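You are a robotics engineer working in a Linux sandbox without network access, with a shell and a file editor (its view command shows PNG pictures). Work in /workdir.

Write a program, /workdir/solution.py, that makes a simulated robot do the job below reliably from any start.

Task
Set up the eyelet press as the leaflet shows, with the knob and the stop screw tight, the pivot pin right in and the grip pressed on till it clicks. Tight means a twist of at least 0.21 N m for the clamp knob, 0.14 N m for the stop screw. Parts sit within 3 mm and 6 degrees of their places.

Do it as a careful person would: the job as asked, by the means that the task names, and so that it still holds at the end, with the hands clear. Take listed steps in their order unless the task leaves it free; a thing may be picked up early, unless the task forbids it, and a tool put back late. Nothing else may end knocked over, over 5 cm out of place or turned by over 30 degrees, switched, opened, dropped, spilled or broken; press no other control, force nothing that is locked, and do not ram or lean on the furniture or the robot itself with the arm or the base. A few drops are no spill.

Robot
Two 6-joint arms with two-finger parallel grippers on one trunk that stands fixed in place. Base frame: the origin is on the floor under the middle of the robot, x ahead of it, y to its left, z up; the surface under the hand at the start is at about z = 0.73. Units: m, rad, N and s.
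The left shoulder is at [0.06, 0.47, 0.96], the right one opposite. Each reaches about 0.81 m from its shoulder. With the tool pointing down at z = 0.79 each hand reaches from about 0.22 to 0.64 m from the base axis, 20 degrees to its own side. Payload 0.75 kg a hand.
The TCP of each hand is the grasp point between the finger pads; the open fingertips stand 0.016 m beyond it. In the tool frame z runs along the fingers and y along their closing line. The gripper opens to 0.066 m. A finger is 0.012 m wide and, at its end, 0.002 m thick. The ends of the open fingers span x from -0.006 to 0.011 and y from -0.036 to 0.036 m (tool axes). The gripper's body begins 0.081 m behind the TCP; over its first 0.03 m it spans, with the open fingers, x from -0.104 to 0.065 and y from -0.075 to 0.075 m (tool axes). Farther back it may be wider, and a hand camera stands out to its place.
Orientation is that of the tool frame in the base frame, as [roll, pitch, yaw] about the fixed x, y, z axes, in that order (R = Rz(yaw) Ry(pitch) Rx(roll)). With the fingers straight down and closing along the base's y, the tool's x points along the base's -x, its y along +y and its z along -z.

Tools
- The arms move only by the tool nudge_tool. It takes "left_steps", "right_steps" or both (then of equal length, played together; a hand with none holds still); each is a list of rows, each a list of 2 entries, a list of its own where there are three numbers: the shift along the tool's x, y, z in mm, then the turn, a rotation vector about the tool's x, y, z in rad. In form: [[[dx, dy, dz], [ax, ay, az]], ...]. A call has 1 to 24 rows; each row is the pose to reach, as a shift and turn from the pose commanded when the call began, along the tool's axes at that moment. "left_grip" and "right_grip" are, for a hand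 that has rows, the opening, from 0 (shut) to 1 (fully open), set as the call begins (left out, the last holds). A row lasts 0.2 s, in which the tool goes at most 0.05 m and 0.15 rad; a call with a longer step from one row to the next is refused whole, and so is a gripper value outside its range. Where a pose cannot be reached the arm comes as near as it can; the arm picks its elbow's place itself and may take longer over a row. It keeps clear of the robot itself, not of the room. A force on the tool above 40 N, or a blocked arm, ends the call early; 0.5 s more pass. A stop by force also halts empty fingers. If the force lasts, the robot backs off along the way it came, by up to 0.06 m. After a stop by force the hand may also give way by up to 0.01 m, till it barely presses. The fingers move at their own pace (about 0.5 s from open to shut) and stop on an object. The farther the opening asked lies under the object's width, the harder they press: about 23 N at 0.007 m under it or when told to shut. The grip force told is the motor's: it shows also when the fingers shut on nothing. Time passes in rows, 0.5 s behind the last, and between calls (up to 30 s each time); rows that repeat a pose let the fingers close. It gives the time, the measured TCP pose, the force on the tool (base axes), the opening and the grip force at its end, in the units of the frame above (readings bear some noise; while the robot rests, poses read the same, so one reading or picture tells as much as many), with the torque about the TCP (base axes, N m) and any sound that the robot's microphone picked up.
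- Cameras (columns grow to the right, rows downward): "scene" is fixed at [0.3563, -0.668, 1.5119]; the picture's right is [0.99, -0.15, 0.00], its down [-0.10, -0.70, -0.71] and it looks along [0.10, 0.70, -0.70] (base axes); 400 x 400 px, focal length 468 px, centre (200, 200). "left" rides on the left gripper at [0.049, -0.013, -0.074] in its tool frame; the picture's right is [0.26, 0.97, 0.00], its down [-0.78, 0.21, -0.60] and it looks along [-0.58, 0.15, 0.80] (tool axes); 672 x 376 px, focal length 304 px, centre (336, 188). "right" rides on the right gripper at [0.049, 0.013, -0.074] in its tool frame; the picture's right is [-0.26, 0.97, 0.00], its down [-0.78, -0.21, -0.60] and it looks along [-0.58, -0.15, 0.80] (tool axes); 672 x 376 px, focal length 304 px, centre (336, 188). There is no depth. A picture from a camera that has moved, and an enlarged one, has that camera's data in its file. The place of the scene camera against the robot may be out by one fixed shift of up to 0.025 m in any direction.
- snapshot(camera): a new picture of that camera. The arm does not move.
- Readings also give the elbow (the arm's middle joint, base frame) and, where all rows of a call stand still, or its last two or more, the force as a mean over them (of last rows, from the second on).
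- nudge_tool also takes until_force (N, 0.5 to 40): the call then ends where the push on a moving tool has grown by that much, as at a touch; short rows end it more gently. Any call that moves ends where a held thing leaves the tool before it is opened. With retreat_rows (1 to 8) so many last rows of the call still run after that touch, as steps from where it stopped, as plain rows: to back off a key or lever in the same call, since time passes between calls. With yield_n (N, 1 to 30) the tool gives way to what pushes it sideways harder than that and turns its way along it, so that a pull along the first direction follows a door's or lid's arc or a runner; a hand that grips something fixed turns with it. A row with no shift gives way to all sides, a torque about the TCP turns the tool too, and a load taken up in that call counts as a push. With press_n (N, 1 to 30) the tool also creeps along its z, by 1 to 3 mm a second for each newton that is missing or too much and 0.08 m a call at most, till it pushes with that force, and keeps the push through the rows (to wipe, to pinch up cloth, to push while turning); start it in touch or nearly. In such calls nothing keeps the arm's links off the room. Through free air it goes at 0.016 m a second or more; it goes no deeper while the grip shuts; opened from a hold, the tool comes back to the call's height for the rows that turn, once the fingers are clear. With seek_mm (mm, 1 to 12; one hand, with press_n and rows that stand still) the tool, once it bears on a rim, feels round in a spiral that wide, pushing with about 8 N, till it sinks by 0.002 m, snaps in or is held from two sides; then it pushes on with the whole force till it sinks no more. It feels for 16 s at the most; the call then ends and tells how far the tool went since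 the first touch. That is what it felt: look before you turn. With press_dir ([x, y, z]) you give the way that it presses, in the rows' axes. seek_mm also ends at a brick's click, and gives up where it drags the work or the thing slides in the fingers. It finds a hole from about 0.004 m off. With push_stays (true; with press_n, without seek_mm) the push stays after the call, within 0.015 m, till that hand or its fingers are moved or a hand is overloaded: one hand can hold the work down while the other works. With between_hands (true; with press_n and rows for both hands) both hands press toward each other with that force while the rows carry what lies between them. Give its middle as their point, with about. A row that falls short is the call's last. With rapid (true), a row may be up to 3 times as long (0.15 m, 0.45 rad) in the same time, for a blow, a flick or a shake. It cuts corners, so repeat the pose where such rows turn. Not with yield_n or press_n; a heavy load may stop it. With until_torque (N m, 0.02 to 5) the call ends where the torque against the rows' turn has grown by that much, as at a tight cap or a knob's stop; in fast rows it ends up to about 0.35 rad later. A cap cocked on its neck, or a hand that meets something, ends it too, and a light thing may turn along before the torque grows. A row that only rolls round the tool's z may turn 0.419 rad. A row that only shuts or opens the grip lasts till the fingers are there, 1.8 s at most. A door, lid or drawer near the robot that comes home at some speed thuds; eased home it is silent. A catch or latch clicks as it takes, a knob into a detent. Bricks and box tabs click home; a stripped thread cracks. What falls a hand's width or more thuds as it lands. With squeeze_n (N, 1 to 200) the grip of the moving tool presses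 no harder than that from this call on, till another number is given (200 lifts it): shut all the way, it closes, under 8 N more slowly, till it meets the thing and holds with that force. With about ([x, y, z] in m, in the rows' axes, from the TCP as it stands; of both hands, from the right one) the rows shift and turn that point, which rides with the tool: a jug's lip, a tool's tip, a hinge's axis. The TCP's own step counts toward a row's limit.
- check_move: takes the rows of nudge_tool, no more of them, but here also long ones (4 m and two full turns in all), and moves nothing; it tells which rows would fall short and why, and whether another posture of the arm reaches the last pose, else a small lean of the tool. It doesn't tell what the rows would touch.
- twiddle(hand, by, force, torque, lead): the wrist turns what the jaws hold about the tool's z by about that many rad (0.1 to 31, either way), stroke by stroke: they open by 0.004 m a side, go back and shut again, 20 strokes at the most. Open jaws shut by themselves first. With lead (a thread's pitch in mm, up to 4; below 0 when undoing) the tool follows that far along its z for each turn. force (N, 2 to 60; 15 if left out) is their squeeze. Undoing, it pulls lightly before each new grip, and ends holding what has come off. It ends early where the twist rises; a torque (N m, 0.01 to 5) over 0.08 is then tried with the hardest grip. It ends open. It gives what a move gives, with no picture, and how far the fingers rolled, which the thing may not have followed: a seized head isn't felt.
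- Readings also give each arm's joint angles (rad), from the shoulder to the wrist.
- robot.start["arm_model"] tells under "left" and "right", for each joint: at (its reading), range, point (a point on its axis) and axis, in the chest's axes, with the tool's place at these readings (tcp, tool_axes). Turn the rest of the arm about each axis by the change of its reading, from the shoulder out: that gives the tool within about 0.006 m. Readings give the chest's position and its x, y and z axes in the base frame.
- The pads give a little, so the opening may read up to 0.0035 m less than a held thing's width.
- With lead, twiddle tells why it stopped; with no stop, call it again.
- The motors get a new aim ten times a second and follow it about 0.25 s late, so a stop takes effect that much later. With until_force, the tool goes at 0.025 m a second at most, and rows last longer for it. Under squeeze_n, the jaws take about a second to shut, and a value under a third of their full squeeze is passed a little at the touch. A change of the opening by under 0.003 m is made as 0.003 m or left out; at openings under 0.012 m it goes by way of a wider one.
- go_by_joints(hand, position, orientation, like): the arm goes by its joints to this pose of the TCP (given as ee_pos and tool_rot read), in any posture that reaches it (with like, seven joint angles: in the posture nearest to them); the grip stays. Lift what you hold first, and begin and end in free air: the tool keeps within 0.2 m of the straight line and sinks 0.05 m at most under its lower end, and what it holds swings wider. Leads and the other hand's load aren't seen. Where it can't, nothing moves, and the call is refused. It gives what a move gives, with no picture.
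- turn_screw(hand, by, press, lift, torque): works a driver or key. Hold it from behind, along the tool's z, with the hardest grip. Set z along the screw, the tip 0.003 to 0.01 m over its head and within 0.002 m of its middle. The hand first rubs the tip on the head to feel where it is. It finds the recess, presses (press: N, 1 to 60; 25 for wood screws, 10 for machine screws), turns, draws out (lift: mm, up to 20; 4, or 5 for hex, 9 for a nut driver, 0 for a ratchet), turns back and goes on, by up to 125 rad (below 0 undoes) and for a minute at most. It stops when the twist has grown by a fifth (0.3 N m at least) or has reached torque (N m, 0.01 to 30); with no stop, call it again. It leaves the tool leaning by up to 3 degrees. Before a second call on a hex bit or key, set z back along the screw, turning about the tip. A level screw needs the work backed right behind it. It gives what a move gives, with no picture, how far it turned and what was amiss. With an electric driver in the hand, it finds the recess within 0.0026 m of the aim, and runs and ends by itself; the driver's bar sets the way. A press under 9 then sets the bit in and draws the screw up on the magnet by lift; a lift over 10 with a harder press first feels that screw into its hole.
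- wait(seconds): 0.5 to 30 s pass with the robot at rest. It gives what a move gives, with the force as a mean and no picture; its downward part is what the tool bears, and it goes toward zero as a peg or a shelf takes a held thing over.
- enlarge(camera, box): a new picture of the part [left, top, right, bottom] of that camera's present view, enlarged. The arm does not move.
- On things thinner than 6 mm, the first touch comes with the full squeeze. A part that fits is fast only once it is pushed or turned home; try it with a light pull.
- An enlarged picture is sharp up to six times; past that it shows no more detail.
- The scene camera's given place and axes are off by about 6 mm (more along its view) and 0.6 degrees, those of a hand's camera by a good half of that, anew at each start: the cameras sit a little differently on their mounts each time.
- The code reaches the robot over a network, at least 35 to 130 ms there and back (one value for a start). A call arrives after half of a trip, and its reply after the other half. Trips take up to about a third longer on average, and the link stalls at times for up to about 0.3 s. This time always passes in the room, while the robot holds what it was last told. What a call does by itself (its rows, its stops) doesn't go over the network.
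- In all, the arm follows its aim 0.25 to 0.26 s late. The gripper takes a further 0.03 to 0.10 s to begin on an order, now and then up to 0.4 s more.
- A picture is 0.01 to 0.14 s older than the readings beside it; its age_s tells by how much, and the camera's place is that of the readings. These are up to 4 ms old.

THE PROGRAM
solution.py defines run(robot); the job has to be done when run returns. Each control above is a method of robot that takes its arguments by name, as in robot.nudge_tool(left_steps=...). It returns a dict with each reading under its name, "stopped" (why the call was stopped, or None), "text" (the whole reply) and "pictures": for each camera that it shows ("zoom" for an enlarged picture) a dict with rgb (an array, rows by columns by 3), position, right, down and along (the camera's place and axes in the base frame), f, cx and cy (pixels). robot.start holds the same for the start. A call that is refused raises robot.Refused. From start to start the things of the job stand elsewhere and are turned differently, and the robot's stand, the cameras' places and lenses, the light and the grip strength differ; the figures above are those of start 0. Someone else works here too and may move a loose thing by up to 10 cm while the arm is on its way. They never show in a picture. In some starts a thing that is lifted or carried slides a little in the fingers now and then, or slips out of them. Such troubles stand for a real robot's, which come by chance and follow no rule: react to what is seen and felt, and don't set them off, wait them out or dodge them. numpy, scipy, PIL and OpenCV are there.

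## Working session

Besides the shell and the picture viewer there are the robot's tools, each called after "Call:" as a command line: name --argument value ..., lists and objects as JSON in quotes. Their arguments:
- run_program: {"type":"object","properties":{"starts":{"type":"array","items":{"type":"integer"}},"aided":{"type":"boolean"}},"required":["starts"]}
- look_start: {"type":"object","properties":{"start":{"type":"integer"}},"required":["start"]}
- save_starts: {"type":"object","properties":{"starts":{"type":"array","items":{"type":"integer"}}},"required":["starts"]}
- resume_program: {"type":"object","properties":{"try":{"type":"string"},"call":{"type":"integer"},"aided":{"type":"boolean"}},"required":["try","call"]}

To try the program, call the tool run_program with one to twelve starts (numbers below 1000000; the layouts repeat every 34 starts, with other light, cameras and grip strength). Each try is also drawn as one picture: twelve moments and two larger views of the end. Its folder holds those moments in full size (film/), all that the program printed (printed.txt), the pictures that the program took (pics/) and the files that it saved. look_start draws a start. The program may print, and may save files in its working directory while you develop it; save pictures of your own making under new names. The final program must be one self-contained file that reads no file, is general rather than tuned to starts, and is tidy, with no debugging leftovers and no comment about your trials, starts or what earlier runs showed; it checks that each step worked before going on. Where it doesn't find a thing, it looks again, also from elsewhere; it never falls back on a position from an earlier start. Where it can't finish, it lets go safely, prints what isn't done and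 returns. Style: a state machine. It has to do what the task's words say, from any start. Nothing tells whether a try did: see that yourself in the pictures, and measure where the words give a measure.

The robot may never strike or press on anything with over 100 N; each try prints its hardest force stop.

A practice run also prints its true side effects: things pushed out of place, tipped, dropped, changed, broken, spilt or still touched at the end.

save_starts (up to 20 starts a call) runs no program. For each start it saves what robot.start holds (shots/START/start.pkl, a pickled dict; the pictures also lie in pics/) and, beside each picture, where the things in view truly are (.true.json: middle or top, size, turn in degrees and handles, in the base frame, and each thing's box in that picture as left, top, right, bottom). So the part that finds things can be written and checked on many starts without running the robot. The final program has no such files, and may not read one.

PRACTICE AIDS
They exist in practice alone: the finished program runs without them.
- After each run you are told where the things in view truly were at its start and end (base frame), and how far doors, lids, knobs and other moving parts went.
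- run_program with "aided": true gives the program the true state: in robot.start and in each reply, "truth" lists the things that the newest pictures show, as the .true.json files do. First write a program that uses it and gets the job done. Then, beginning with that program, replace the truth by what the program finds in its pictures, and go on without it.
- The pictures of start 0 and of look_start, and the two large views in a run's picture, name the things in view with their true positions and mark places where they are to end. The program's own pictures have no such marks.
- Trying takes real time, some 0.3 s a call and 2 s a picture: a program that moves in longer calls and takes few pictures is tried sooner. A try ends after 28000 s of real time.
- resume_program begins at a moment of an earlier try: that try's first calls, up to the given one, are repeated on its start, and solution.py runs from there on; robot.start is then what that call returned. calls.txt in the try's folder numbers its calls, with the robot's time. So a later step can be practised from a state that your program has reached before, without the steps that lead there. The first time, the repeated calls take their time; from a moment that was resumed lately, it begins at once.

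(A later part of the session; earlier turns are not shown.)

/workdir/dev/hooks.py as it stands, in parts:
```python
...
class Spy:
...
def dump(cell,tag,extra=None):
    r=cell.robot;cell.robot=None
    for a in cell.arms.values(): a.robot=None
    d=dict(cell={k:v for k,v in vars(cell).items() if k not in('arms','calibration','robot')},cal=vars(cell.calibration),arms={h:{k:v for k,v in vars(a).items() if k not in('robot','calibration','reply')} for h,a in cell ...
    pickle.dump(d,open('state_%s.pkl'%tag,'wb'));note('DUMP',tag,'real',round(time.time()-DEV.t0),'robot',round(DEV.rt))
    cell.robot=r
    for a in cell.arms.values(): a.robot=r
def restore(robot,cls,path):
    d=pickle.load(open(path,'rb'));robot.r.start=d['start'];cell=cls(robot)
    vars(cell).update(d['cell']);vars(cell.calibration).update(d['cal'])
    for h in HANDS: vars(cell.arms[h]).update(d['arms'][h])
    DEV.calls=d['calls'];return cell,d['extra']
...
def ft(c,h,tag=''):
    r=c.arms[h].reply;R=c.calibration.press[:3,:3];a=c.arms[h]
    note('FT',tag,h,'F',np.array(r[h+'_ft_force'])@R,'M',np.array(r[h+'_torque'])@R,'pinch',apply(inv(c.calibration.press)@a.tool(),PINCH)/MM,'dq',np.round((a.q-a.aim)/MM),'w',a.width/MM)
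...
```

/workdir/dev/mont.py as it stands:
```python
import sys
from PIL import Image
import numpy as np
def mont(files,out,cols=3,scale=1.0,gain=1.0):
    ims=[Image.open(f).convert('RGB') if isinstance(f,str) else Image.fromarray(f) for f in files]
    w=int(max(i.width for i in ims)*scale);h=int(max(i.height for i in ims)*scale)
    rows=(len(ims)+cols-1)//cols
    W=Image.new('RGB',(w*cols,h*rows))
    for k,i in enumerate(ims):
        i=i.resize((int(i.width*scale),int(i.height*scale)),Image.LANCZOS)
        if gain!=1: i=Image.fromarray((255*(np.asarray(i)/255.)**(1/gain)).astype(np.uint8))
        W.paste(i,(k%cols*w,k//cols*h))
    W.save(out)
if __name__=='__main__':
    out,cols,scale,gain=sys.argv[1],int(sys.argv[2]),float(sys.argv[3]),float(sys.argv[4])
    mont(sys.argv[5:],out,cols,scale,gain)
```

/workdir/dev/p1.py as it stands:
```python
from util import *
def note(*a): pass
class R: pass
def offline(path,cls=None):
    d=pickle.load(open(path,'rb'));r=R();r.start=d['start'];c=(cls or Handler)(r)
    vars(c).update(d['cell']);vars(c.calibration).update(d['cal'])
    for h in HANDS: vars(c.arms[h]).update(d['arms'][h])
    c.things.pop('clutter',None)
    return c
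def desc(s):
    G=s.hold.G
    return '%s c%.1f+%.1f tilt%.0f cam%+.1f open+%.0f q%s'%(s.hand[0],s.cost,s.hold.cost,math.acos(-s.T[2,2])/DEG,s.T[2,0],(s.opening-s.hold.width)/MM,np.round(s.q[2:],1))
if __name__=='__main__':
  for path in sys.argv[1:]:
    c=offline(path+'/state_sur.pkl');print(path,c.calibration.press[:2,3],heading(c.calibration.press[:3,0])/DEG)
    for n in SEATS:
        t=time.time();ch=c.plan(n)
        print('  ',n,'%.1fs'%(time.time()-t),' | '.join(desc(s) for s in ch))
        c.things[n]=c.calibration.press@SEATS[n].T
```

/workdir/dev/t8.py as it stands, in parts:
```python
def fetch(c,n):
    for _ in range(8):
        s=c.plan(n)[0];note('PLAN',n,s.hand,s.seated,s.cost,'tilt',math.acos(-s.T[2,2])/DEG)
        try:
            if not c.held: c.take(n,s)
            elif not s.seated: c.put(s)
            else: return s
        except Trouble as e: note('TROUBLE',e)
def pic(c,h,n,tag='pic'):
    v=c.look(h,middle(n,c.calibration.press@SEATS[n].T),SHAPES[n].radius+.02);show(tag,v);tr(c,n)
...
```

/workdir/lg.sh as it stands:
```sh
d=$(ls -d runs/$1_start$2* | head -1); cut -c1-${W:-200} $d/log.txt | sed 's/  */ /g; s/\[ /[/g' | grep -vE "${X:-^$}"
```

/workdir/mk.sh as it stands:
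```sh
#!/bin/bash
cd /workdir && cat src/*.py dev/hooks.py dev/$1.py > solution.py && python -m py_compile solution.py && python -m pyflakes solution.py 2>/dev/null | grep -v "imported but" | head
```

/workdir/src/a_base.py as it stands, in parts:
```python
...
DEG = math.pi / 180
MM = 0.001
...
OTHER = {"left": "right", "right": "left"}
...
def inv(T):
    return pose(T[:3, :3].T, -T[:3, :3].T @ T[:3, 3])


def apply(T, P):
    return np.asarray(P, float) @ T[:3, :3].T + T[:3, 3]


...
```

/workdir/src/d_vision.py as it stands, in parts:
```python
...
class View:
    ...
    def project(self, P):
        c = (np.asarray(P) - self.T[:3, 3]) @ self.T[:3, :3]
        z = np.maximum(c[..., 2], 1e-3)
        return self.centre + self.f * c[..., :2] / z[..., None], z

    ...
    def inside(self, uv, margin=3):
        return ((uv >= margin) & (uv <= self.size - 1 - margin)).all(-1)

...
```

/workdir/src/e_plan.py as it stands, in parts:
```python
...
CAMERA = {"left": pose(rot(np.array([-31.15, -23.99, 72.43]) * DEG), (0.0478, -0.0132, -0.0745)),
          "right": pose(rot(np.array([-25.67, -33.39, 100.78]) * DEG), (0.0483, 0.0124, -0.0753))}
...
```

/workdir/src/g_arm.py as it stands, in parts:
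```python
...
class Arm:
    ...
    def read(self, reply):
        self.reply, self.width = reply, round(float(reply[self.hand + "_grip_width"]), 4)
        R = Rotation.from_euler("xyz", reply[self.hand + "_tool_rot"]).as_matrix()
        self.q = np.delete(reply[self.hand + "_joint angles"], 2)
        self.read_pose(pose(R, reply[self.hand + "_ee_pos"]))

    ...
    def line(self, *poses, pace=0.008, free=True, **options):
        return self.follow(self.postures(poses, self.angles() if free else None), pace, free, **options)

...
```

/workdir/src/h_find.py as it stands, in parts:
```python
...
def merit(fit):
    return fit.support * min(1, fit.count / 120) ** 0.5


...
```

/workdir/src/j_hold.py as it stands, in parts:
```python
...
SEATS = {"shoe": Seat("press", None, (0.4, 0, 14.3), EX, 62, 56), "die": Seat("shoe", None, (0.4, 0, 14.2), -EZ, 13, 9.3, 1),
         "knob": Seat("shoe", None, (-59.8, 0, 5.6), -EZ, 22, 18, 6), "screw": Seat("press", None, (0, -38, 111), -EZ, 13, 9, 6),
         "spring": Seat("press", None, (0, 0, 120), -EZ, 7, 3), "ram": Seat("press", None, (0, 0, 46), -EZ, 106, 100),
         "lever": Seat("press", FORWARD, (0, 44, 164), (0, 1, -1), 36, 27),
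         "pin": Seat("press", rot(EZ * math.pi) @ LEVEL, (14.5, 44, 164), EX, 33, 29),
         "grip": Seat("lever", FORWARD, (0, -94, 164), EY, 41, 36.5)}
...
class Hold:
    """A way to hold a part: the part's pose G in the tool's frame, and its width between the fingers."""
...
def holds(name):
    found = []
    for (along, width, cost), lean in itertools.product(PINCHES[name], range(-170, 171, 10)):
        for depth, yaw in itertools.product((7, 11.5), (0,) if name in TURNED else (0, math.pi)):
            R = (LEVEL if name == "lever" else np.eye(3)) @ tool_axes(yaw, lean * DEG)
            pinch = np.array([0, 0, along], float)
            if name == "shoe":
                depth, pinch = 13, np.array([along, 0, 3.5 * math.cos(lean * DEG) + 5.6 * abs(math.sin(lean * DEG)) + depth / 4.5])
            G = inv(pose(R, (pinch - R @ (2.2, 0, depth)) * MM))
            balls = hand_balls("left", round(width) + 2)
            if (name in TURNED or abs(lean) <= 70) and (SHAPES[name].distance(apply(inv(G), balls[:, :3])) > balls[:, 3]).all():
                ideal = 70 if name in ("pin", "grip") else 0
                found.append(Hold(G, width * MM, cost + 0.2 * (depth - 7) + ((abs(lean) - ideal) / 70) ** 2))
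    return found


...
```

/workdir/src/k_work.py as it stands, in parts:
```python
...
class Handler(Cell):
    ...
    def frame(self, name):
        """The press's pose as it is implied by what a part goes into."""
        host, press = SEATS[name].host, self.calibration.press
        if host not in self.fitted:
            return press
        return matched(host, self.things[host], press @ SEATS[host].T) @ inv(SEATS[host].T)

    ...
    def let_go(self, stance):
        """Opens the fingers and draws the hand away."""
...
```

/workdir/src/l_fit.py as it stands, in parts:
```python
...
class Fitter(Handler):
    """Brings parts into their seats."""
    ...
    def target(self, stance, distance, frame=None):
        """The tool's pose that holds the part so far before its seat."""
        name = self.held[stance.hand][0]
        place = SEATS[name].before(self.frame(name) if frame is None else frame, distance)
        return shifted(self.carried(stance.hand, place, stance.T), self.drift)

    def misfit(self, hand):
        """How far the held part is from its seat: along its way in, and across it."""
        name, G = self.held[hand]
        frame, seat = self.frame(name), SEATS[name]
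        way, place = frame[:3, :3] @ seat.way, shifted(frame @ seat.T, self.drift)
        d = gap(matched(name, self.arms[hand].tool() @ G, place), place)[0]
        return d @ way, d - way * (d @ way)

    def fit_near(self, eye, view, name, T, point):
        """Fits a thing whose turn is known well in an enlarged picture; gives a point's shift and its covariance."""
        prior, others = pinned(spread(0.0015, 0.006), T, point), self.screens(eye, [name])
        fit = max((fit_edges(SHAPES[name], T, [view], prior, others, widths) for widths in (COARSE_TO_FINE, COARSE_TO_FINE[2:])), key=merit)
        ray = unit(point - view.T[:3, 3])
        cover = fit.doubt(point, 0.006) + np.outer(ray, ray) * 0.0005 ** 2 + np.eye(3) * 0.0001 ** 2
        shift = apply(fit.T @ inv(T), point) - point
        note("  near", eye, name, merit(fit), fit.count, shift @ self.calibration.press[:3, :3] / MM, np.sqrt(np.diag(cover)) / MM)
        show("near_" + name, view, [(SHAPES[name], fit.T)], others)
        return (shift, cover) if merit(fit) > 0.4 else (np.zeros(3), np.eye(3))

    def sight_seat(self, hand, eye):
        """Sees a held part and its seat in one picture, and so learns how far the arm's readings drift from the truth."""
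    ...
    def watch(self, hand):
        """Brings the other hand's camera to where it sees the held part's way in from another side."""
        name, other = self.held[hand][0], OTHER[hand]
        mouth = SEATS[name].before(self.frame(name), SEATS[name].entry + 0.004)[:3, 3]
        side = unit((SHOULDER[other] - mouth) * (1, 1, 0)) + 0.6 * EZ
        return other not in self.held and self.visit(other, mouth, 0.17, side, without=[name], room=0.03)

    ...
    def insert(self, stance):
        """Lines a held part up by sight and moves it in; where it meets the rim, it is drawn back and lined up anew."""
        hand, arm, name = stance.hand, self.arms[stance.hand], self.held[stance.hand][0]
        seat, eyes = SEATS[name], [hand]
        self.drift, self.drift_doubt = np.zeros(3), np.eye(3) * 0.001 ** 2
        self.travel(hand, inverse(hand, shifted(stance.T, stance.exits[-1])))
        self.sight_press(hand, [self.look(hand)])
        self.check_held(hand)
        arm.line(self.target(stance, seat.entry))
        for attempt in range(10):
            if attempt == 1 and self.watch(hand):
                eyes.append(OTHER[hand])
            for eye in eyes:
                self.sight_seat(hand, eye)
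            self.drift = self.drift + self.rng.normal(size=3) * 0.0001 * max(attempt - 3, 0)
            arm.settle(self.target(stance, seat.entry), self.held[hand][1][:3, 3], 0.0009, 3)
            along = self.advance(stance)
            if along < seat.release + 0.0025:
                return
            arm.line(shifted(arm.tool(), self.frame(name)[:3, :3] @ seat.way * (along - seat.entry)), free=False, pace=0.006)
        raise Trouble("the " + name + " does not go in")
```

```bash
cd /workdir && X="press left|press right|at part|TEXT" W=160 bash lg.sh 024 17 | head -150
```

```text
[217] PLAN screw left False 1.36 tilt 10
[223] record screw 0.625 [292.45 258.68 740.78] [-0.81 -0.59 -0. ] -1.19
[225] record screw 0.64 [292.48 258.78 740.78] [-0.81 -0.59 0. ] -0.858
[230] gripped screw 20.4 32.7
[232] inspect screw 0.738 235 [0.01 0.02 -1.13] [0.13 -1.79 0.73] 20.4
[232] PLAN screw left True 1.18 tilt 82
[237] inspect screw 0.767 235 [0.07 -0.04 -0.15] [0.02 0.01 0.14] 20.4
[239] inspect screw 0.77 235 [-0.03 0.01 0.1 ] [-0. 0.06 -0.02] 20.4
[239] near left press 0.771 113 [0.16 -0.22 -0.26] [0.38 0.19 0.45]
[239] near left screw 0.705 254 [0.07 0.07 -0.03] [0.44 0.21 0.44]
[239] drift [0.04 -0.29 -0.16] off [-0.6 -1.07 0. ]
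[242] step 4.5 8.07 [0.39 -0.33 0. ]
[243] TRUE screw [-1.23 -40.43 135.59] yaw -150.0 tilt 2 {'foot_top_z': [0.849, 0.883]}
[247] TRUE screw [-1.23 -40.43 133.59] yaw -150.0 tilt 0 {'foot_top_z': [0.847, 0.88]}
[247] SWEEP 19 -1
[260] 0 yaw 76 0 [0.847, 0.88] 576.0
[263] 1 yaw -62 0 [0.846, 0.879] 587.6
[286] 12 yaw -109.0 0 [0.842, 0.875] 715.6
[289] 13 yaw 116.0 0 [0.842, 0.875] 727.4
[292] 14 yaw -19 0 [0.841, 0.874] 740.0
[295] 15 yaw -140.0 0 [0.841, 0.874] 752.4
[298] 16 yaw -141.0 0 [0.841, 0.874] 767.2
[301] 17 yaw -141.0 0 [0.841, 0.874] 782.2
[304] 18 yaw -142.0 0 [0.841, 0.874] 796.6
[307] 19 yaw -143.0 0 [0.841, 0.874] 812.1
[308] STOPPED nudge_tool stopped in row 5 (left hand): the torque grew by the amount asked; the commanded pose is now the measured one
[309] FT 20 left F [0.6 -1.04 0. ] M [0.24 0.26 -0.01] pinch [0.05 -37.81 139.09] dq [0. 0. 0. 0. 0. 0.] w 20.4
[311] 20 yaw -143.0 0 [0.841, 0.874] 817.9
[312] STOPPED nudge_tool stopped in row 21 (left hand): the torque grew by the amount asked; the commanded pose is now the measured one
[313] FT 21 left F [-2.7 5.67 -0.3 ] M [-0.19 -0.19 0.02] pinch [-0.66 -38.76 136.91] dq [0. 0. 0. 0. 0. 0.] w 20.4
[315] 21 yaw -144.0 0 [0.841, 0.874] 833.0
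[318] 22 yaw -144.0 0 [0.841, 0.874] 848.2
[319] STOPPED nudge_tool stopped in row 6 (left hand): the torque grew by the amount asked; the commanded pose is now the measured one
[320] FT 23 left F [-0.17 1.16 0.5 ] M [0.01 0.26 0.01] pinch [1.05 -37.98 138.4 ] dq [0. 0. 0. 0. 0. 0.] w 20.4
[322] 23 yaw -144.0 0 [0.841, 0.874] 854.8
[323] DUMP screw real 258 robot 252
[323] PLAN spring left False 0.308 tilt 10
[326] record spring 0.661 [241.81 53.02 743.14] [-0. -0. 1.] -1.22
[328] record spring 0.683 [241.82 52.95 743.18] [-0. -0. 1.] -1.01
[331] gripped spring 20.4 33.3
[333] inspect spring 0.759 377 [0.36 -0.19 -1.11] [-0.39 0.1 0.07] 20.4
[333] PLAN spring left True 0.462 tilt 10.1
[336] inspect spring 0.753 331 [0.14 0.13 0.14] [-0.4 0.16 0.07] 20
[338] inspect spring 0.753 334 [0.09 0.03 -0.15] [0.11 0.07 -0.02] 20
[338] near left press 0.664 213 [0.04 -0.03 0.09] [0.16 0.28 0.46]
[338] near left spring 0.705 581 [-0.05 -0.07 -0.05] [0.2 0.38 0.54]
[338] drift [0.09 0.01 0.09] off [-0.37 -0.1 0. ]
[339] step -1.5 -0.0785 [0.45 -0.56 -0. ]
[340] step -2 -0.0785 [0.32 -0.39 -0. ]
[341] TRUE spring [-0.53 -2.71 132.54] yaw -28 tilt 0 {'foot_top_z': [0.85, 0.876]}
[345] TRUE spring [-0.53 -2.71 132.54] yaw -28 tilt 0 {'foot_top_z': [0.85, 0.876]}
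[345] DUMP spring real 287 robot 278
[345] PLAN ram left False 0.000307 tilt 10
[348] record ram 0.885 [331.33 453.48 797.02] [-0. -0. 1.] -0.195
[350] record ram 0.805 [330.79 452.83 797.06] [-0. -0. 1.] -0.424
[353] gripped ram 24.8 33.4
[355] inspect ram 0.832 226 [1.18 -0.05 -0.37] [0.15 -0.09 0.03] 24.8
[355] PLAN ram left True 0.684 tilt 10.1
[359] inspect ram 0.841 221 [0.03 -0.03 -0.31] [0.05 -0.09 0.01] 24.8
[361] inspect ram 0.839 220 [0.04 0.04 -0.06] [-0.05 -0.02 -0.01] 24.8
[361] near left press 0.71 315 [0.07 0.13 0.23] [0.19 0.2 1.09]
[361] near left ram 0.816 241 [-0. 0.01 -0. ] [0.24 0.22 0.56]
[361] drift [0.08 0.11 0.09] off [0.01 -0.74 0. ]
[362] step 95.5 96.5 [1.28 0.74 0. ]
[363] step 86.6 87.1 [1.11 0.37 0. ]
[364] step 77.8 79.7 [1.36 -0.48 0. ]
[365] step 68.9 67 [-0.63 -0.08 0. ]
[366] step 60 58.3 [-1.06 0.36 0. ]
[367] step 51.2 50.8 [-0.5 -0.67 0. ]
[368] step 42.3 41.4 [-0.6 -0.21 0. ]
[369] step 33.5 33.3 [-0.29 -0.51 0. ]
[370] step 24.6 24.1 [-0.21 -0.38 0. ]
[371] step 15.7 15.1 [-0.31 -0.57 0. ]
[372] step 6.86 6.71 [-0.19 -0.23 0. ]
[373] step -2 0.00131 [-0.04 -0.21 0. ]
[374] TRUE ram [-1.55 -2.47 100.53] yaw -135.0 tilt 1 {'foot_top_z': [0.776, 0.886]}
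[378] TRUE ram [-1.55 -2.47 100.53] yaw -135.0 tilt 0 {'foot_top_z': [0.776, 0.886]}
[378] DUMP ram real 335 robot 323
[378] PLAN lever right False 0.332 tilt 30
[383] record lever 0.919 [453.46 -75.5 761.96] [-0.18 -0.98 -0. ] -11.8
[385] record lever 0.931 [454.47 -76.16 760.62] [-0.18 -0.98 -0. ] -10.2
[388] gripped lever 11.8 33.6
[390] inspect lever 0.878 244 [-1.09 -0.34 -1.29] [-0.17 -0.87 -0.29] 11.8
[390] PLAN lever right True 0.796 tilt 29.3
[393] inspect lever 0.908 236 [1.31 -0.15 2.74] [-0.18 -1.82 -0.3 ] 11.6
[395] inspect lever 0.893 230 [0.36 0.08 -0.31] [-0.1 -0.07 -0.19] 11.6
[395] near right press 0.724 103 [0.46 0.27 0.37] [0.68 3.41 3.06]
[395] near right lever 0.871 244 [-0.03 -0.16 0.04] [0.4 2.39 0.61]
[395] drift [0.4 0.11 0.17] off [-0.5 -0.02 -0.02]
[396] step 22.5 24.6 [0.23 0.28 0.28]
[397] step 14.3 19 [3.29 -1. -1. ]
[401] inspect lever 0.888 232 [1.04 -0.02 1.63] [-0.14 -6.32 -0.06] 11.6
[401] near right press 0.758 105 [0.18 0.62 0.49] [0.81 3.56 3.15]
[401] near right lever 0.855 248 [-0.05 -0.21 0.02] [0.34 2.01 0.49]
[401] drift [0.33 0.33 0.42] off [2.91 1.63 1.63]
[403] near left press 0.774 209 [-0.06 0.11 0.17] [0.51 0.5 0.56]
[403] near left lever 0.771 267 [0.66 1.04 -0.68] [0.9 0.9 0.8]
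[403] drift [-0.29 -1.19 0.56] off [3.53 2.32 2.32]
[405] step 22.5 23.3 [0.28 1.13 1.13]
[406] step 14.3 19.8 [3.36 1.32 1.32]
[408] inspect lever 0.887 233 [0.72 -0.06 1.15] [-0.09 -4.61 -0. ] 11.6
[408] near right press 0.764 111 [-0.05 0.18 0.47] [0.58 2.22 2.33]
[408] near right lever 0.865 253 [-0.02 -0.15 0.03] [0.3 1.83 0.57]
[408] drift [-0.19 -0.81 0.92] off [4.61 3.2 3.2 ]
[410] near left press 0.776 193 [-0.04 0.09 0.13] [0.51 0.51 0.56]
[410] near left lever 0.759 275 [0.64 1.15 -0.42] [0.89 0.86 0.79]
[410] drift [-0.52 -1. 0.64] off [4.95 3.44 3.44]
[410] Traceback (most recent call last):
 File "solution.py", line 2106, in run
 s=fetch(c,n);h=s.hand;c.insert(s);pic(c,h,n);c.let_go(s);pic(c,h,n);c.fitted.append(n);c.things[n]=c.calibration.press@SEATS[n].T
 ~~~~~~~~^^^
 File "solution.py", line 2019, in insert
 arm.settle(self.target(stance, seat.entry), self.held[hand][1][:3, 3], 0.0009, 3)
 ~~~~~~~~~~^^^^^^^^^^^^^^^^^^^^^^^^^^^^^^^^^^^^^^^^^^^^^^^^^^^^^^^^^^^^^^^^^^^^^^^
 File "solution.py", line 1111, in settle
 self.line(T)
 ~~~~~~~~~^^^
 File "solution.py", line 1104, in line
 return self.follow(self.postures(poses, self.angles() if free else None), pace, free, **options)
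 ~~~~~~~~~~~~~^^^^^^^^^^^^^^^^^^^^^^^^^^^^^^^^^^^^^^^^
 File "solution.py", line 1098, in postures
 raise Trouble("the " + self.hand + " arm cannot follow a line")
<run_path>.Trouble: the right arm cannot follow a line

[410] DUMP end real 392 robot 378
```

```bash
cd /workdir
ls runs/024_start17/dbg | tail -22; rm -f pics/m*.png; D=runs/024_start17/dbg; python dev/mont.py pics/m.png 2 1 1 $D/0395*near_press* $D/0403*near_press* $D/0403*near_lever* $D/0385*
```

```text
0361_037_held_ram.jpg
0361_038_near_press.jpg
0361_039_near_ram.jpg
0374_040_pic.jpg
0378_041_pic.jpg
0383_042_sharp_lever.jpg
0385_043_sharp_lever.jpg
0390_044_held_lever.jpg
0393_045_held_lever.jpg
0395_046_held_lever.jpg
0395_047_near_press.jpg
0395_048_near_lever.jpg
0401_049_held_lever.jpg
0401_050_near_press.jpg
0401_051_near_lever.jpg
0403_052_near_press.jpg
0403_053_near_lever.jpg
0408_054_held_lever.jpg
0408_055_near_press.jpg
0408_056_near_lever.jpg
0410_057_near_press.jpg
0410_058_near_lever.jpg
```

View /workdir/pics/m.png

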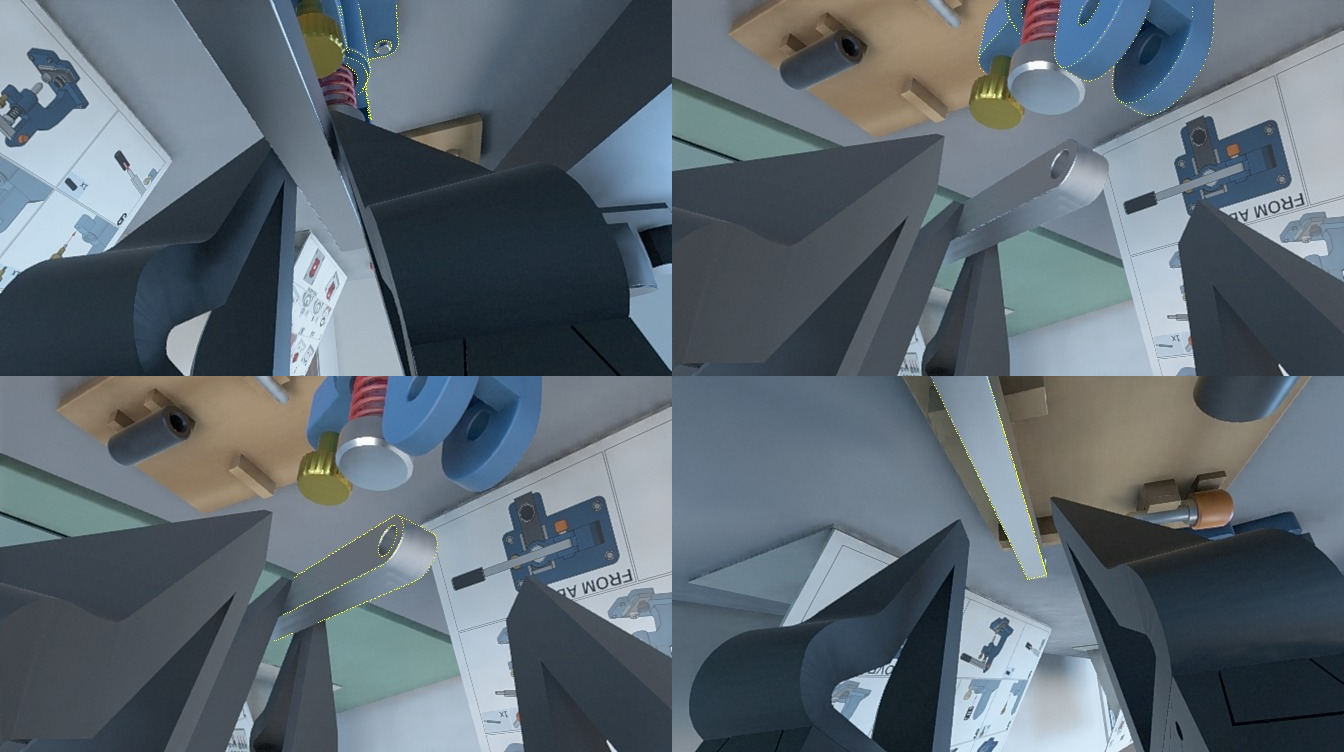

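```bash
cd /workdir && python - <<'E'
p='src/j_hold.py';s=open(p).read()
s=s.replace('(0, 1, -1), 36, 27)','(0, 1, -0.17), 29, 24)')
s=s.replace('''                found.append(Hold(G, width * MM, cost + 0.2 * (depth - 7) + ((abs(lean) - ideal) / 70) ** 2))''','''                tip = apply(inv(CAMERA["left"]), G[:3, 3] + G[:3, 0] * 0.02 * (name == "shoe"))
                blind = 5 * (abs(tip[1]) > 0.5 * tip[2])
                found.append(Hold(G, width * MM, cost + blind + 0.2 * (depth - 7) + ((abs(lean) - ideal) / 70) ** 2))''')
open(p,'w').write(s)
p='src/l_fit.py';s=open(p).read()
s=s.replace("if merit(fit) > 0.4 else","if merit(fit) > 0.4 and view.inside(view.project(point)[0]) else")
s=s.replace('''        for attempt in range(10):
            if attempt == 1 and self.watch(hand):
                eyes.append(OTHER[hand])
            for eye in eyes:
                self.sight_seat(hand, eye)
''','''        for attempt in range(10):
            self.sight_seat(hand, hand)
            if watched is None and (attempt or np.trace(self.drift_doubt) > 0.0015 ** 2):
                watched = self.watch(hand)
            if watched:
                self.sight_seat(hand, OTHER[hand])
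''').replace("seat, eyes = SEATS[name], [hand]","seat, watched = SEATS[name], None")
open(p,'w').write(s)
E
cat > dev/p4.py <<'E'
from p1 import *
for n in SEATS:
    print(n,len(holds(n)),sum(h.cost>5 for h in holds(n)), sorted({round(math.atan2(h.G[0,2],-h.G[2,2])/DEG) for h in holds(n) if h.cost<4}))
E
(cd dev; python p4.py)
cat dev/x8.py - > dev/t8.py <<'E'
def run(robot):
    robot=Spy(robot);c,_=restore(robot,Fitter,'/workdir/runs/024_start17/state_ram.pkl')
    try:
      pic(c,'left','ram')
      for n in('lever','pin','grip'):
        s=fetch(c,n);h=s.hand;c.insert(s);pic(c,h,n);arm=c.arms[h]
        if n=='grip':
            dump(c,'gripheld',s)
            for F in(4,8,12,16,20,25):
                arm.line(c.target(s,0),free=False,push=c.frame(n)[:3,1]*F);ft(c,h,str(F));note(c.misfit(h)[0]/MM);pic(c,h,n)
        c.let_go(s);pic(c,h,n);c.fitted.append(n);c.things[n]=c.calibration.press@SEATS[n].T
        dump(c,n)
    except Exception: note(traceback.format_exc())
    dump(c,'end')
E
./mk.sh t8; grep -c . runs/024_start17/calls.txt; sed -n '374,380p' runs/024_start17/calls.txt
```

```text
shoe 180 68 [-70, -60, -50, -40, -30, -20, -10, 0, 10, 20, 30, 40, 50, 60, 70]
die 140 24 [-130, -120, -110, -100, -90, -80, -70, -60, -50, -40, -30, -20, -10, 0, 10, 20, 30, 40, 50, 60, 70, 80, 90, 100, 110, 120, 130]
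knob 140 38 [-130, -120, -110, -100, -90, -80, -70, -60, -50, -40, -30, -20, -10, 0, 10, 20, 30, 40, 50, 60, 70, 80, 90, 100, 110, 120, 130]
screw 176 70 [-130, -120, -110, -100, -90, -80, -70, -60, -50, -40, -30, -20, -10, 0, 10, 20, 30, 40, 50, 60, 70, 80, 90, 100, 110, 120, 130]
spring 70 10 [-130, -120, -110, -100, -90, -80, -70, -60, -50, -40, -30, -20, -10, 0, 10, 20, 30, 40, 50, 60, 70, 80, 90, 100, 110, 120, 130]
ram 116 92 [0, 10, 20, 30, 40, 50, 60, 70, 80, 90]
lever 111 78 [-160, -150, 20, 40, 50, 60, 70, 80, 90, 100, 110]
pin 140 28 [-170, -160, -150, -140, -130, -120, -40, -30, -20, -10, 0, 10, 20, 30, 40, 50, 60, 70, 80, 90, 100, 110, 120, 130, 140, 150, 160, 170]
grip 140 14 [-170, -160, -150, -140, -130, -120, -110, -100, -90, -80, -70, -60, -50, -40, -30, -20, -10, 0, 10, 20, 30, 40, 50, 60, 70, 80, 90, 100, 110, 120, 130, 140, 150, 160, 170]
409
374 954.2 s go_by_joints
375 955.4 s nudge_tool
376 959.3 s nudge_tool
377 959.4 s enlarge
378 965.2 s nudge_tool
379 967.9 s nudge_tool
380 973.4 s nudge_tool
```

```bash
cd /workdir && sed -i 's/abs(tip\[1\]) > 0.5 \* tip\[2\]/abs(tip[1]) > 0.55 * tip[2]/' src/j_hold.py && sed -i "s#state_ram.pkl')#state_ram.pkl');DEV.calls=377#" dev/t8.py && ./mk.sh t8
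```

```text
(no output)
```

Call:
resume_program --try "024_start17" --call 377 --aided true

```text
start 17: the program ran to its end; ended at 1038 s after 45 calls; force stops 1, the hardest at 40 N; side effects: none; picture: runs/025_start17/film.png
truly, at the start (base frame, m): die shoe middle [0.242, 0.116, 0.735], turned 52.0 degrees; eyelet die middle [0.419, 0.479, 0.742], turned -79.0 degrees; return spring middle [0.24, 0.051, 0.743], turned -115.0 degrees; press ram middle [0.329, 0.451, 0.797], turned -72.0 degrees; press lever middle [0.452, -0.078, 0.762], turned 134.0 degrees; pivot pin middle [0.39, -0.009, 0.755], turned -101.0 degrees; clamp knob middle [0.426, 0.317, 0.744], turned 51.0 degrees; stop screw middle [0.291, 0.256, 0.741], turned 36.0 degrees; lever grip middle [0.374, -0.113, 0.759], turned -101.0 degrees; lever rest middle [0.411, -0.075, 0.742], turned -101.0 degrees; tooling rack middle [0.279, 0.405, 0.752], turned -72.0 degrees; eyelet press leaflet middle [0.663, 0.163, 0.863], turned -87.0 degrees
truly, at the end (base frame, m): die shoe middle [0.347, 0.107, 0.749], turned -78.0 degrees; eyelet die middle [0.423, 0.465, 0.741], turned -60.0 degrees; return spring middle [0.381, 0.114, 0.863], turned -32.0 degrees; press ram middle [0.38, 0.114, 0.831], turned -142.0 degrees; press lever middle [0.56, 0.116, 0.736], turned 3.0 degrees; pivot pin middle [0.39, -0.009, 0.755], turned -101.0 degrees; clamp knob middle [0.176, 0.23, 0.749], turned 152.0 degrees; stop screw middle [0.35, 0.014, 0.738], turned -6.0 degrees; lever grip middle [0.374, -0.113, 0.759], turned -101.0 degrees; lever rest middle [0.411, -0.075, 0.742], turned -101.0 degrees; eyelet press leaflet middle [0.663, 0.163, 0.863], turned -87.0 degrees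; tooling rack middle [0.28, 0.404, 0.752], turned -73.0 degrees
```

```bash
cd /workdir && X="press left|press right|at part" W=160 bash lg.sh 025 17 | head -120
```

```text
[378] TRUE ram [-1.55 -2.47 100.53] yaw -142.0 tilt 0 {'foot_top_z': [0.776, 0.886]}
[378] PLAN lever right False 0.332 tilt 30
[383] record lever 0.937 [454.13 -75.07 761.36] [-0.18 -0.98 -0. ] -11.2
[385] record lever 0.932 [454.67 -75.56 760.76] [-0.18 -0.98 -0. ] -10.3
[392] gripped lever 11.8 33
[394] inspect lever 0.87 238 [-1.28 -0.08 -1.17] [-0.15 -0.98 -0.27] 11.6
[394] PLAN lever right True 1.15 tilt 29.2
[397] inspect lever 0.895 242 [-0.85 -0.03 0.11] [-0. -0.12 -0. ] 11.6
[399] inspect lever 0.885 234 [-0.99 -0.09 0.88] [0.09 0.48 0.17] 11.6
[399] near right press 0.778 106 [0.03 -0.09 0.15] [0.22 0.81 0.53]
[399] near right lever 0.861 243 [0.06 0.47 -0.1 ] [0.48 2.76 0.63]
[399] drift [0.01 -0.04 0.1 ] off [-0.16 -0.28 -1.66]
[403] step 19.5 20.8 [-1.26 -0.15 -0.86]
[404] step 12.3 16.5 [0.68 -0.47 -2.75]
[406] inspect lever 0.894 236 [-0.75 -0.09 0.88] [0. -1.62 -0.01] 11.6
[406] near right press 0.773 104 [0.07 -0.36 -0.17] [0.23 0.84 0.57]
[406] near right lever 0.867 249 [0.07 0.39 -0.09] [0.46 2.62 0.55]
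[406] drift [-0.14 -0.16 -0.16] off [-0.04 0.26 1.54]
[410] near left press 0.766 282 [-0.05 0.06 0.05] [0.44 0.44 0.45]
[410] near left lever 0.708 272 [-0.48 -1.72 0.91] [0.9 1.03 0.83]
[410] drift [0.21 1.68 -0.64] off [-0.38 0.29 1.7 ]
[414] step 19.5 21 [-0.37 -0.07 -0.38]
[415] step 12.3 13 [0.37 -0.14 -0.83]
[416] step 5.17 5.89 [0.08 -0.05 -0.29]
[417] step -2 -1.37 [-0.06 0.09 0.55]
[418] TRUE lever [-1.84 -43.3 163.51] yaw 73 tilt 91 {'foot_top_z': [0.884, 0.903]}
[421] TEXT ['heard: thud']
[422] TRUE lever [175.11 -37.28 5.51] yaw 3 tilt 90 {'foot_top_z': [0.73, 0.742]}
[422] DUMP lever real 297 robot 69
[422] Traceback (most recent call last):
 File "solution.py", line 2110, in run
 s=fetch(c,n);h=s.hand;c.insert(s);pic(c,h,n);arm=c.arms[h]
 File "solution.py", line 2081, in fetch
 s=c.plan(n)[0];note('PLAN',n,s.hand,s.seated,s.cost,'tilt',math.acos(-s.T[2,2])/DEG)
 ~~~~~~~~~^^^
IndexError: list index out of range

[422] DUMP end real 298 robot 69
```

```bash
cd /workdir && ls runs/025_start17/film | tail -5; rm -f pics/m*.png; D=runs/025_start17; python dev/mont.py pics/m.png 2 0.9 1 $D/dbg/0399*near_press* $D/dbg/0410*near_lever* $D/dbg/0418* $D/dbg/0422*; tail -6 $D/calls.txt;  python dev/mont.py pics/m2.png 3 1 1 $(ls $D/film/* | tail -5 | head -3)
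```

```text
07_818s.png
08_861s.png
09_906s.png
10_1014s.png
11_1038s.png
417 1032.3 s nudge_tool
418 1032.4 s enlarge
419 1033.3 s go_by_joints
420 1034.5 s nudge_tool
421 1037.8 s nudge_tool
422 1037.9 s enlarge
```

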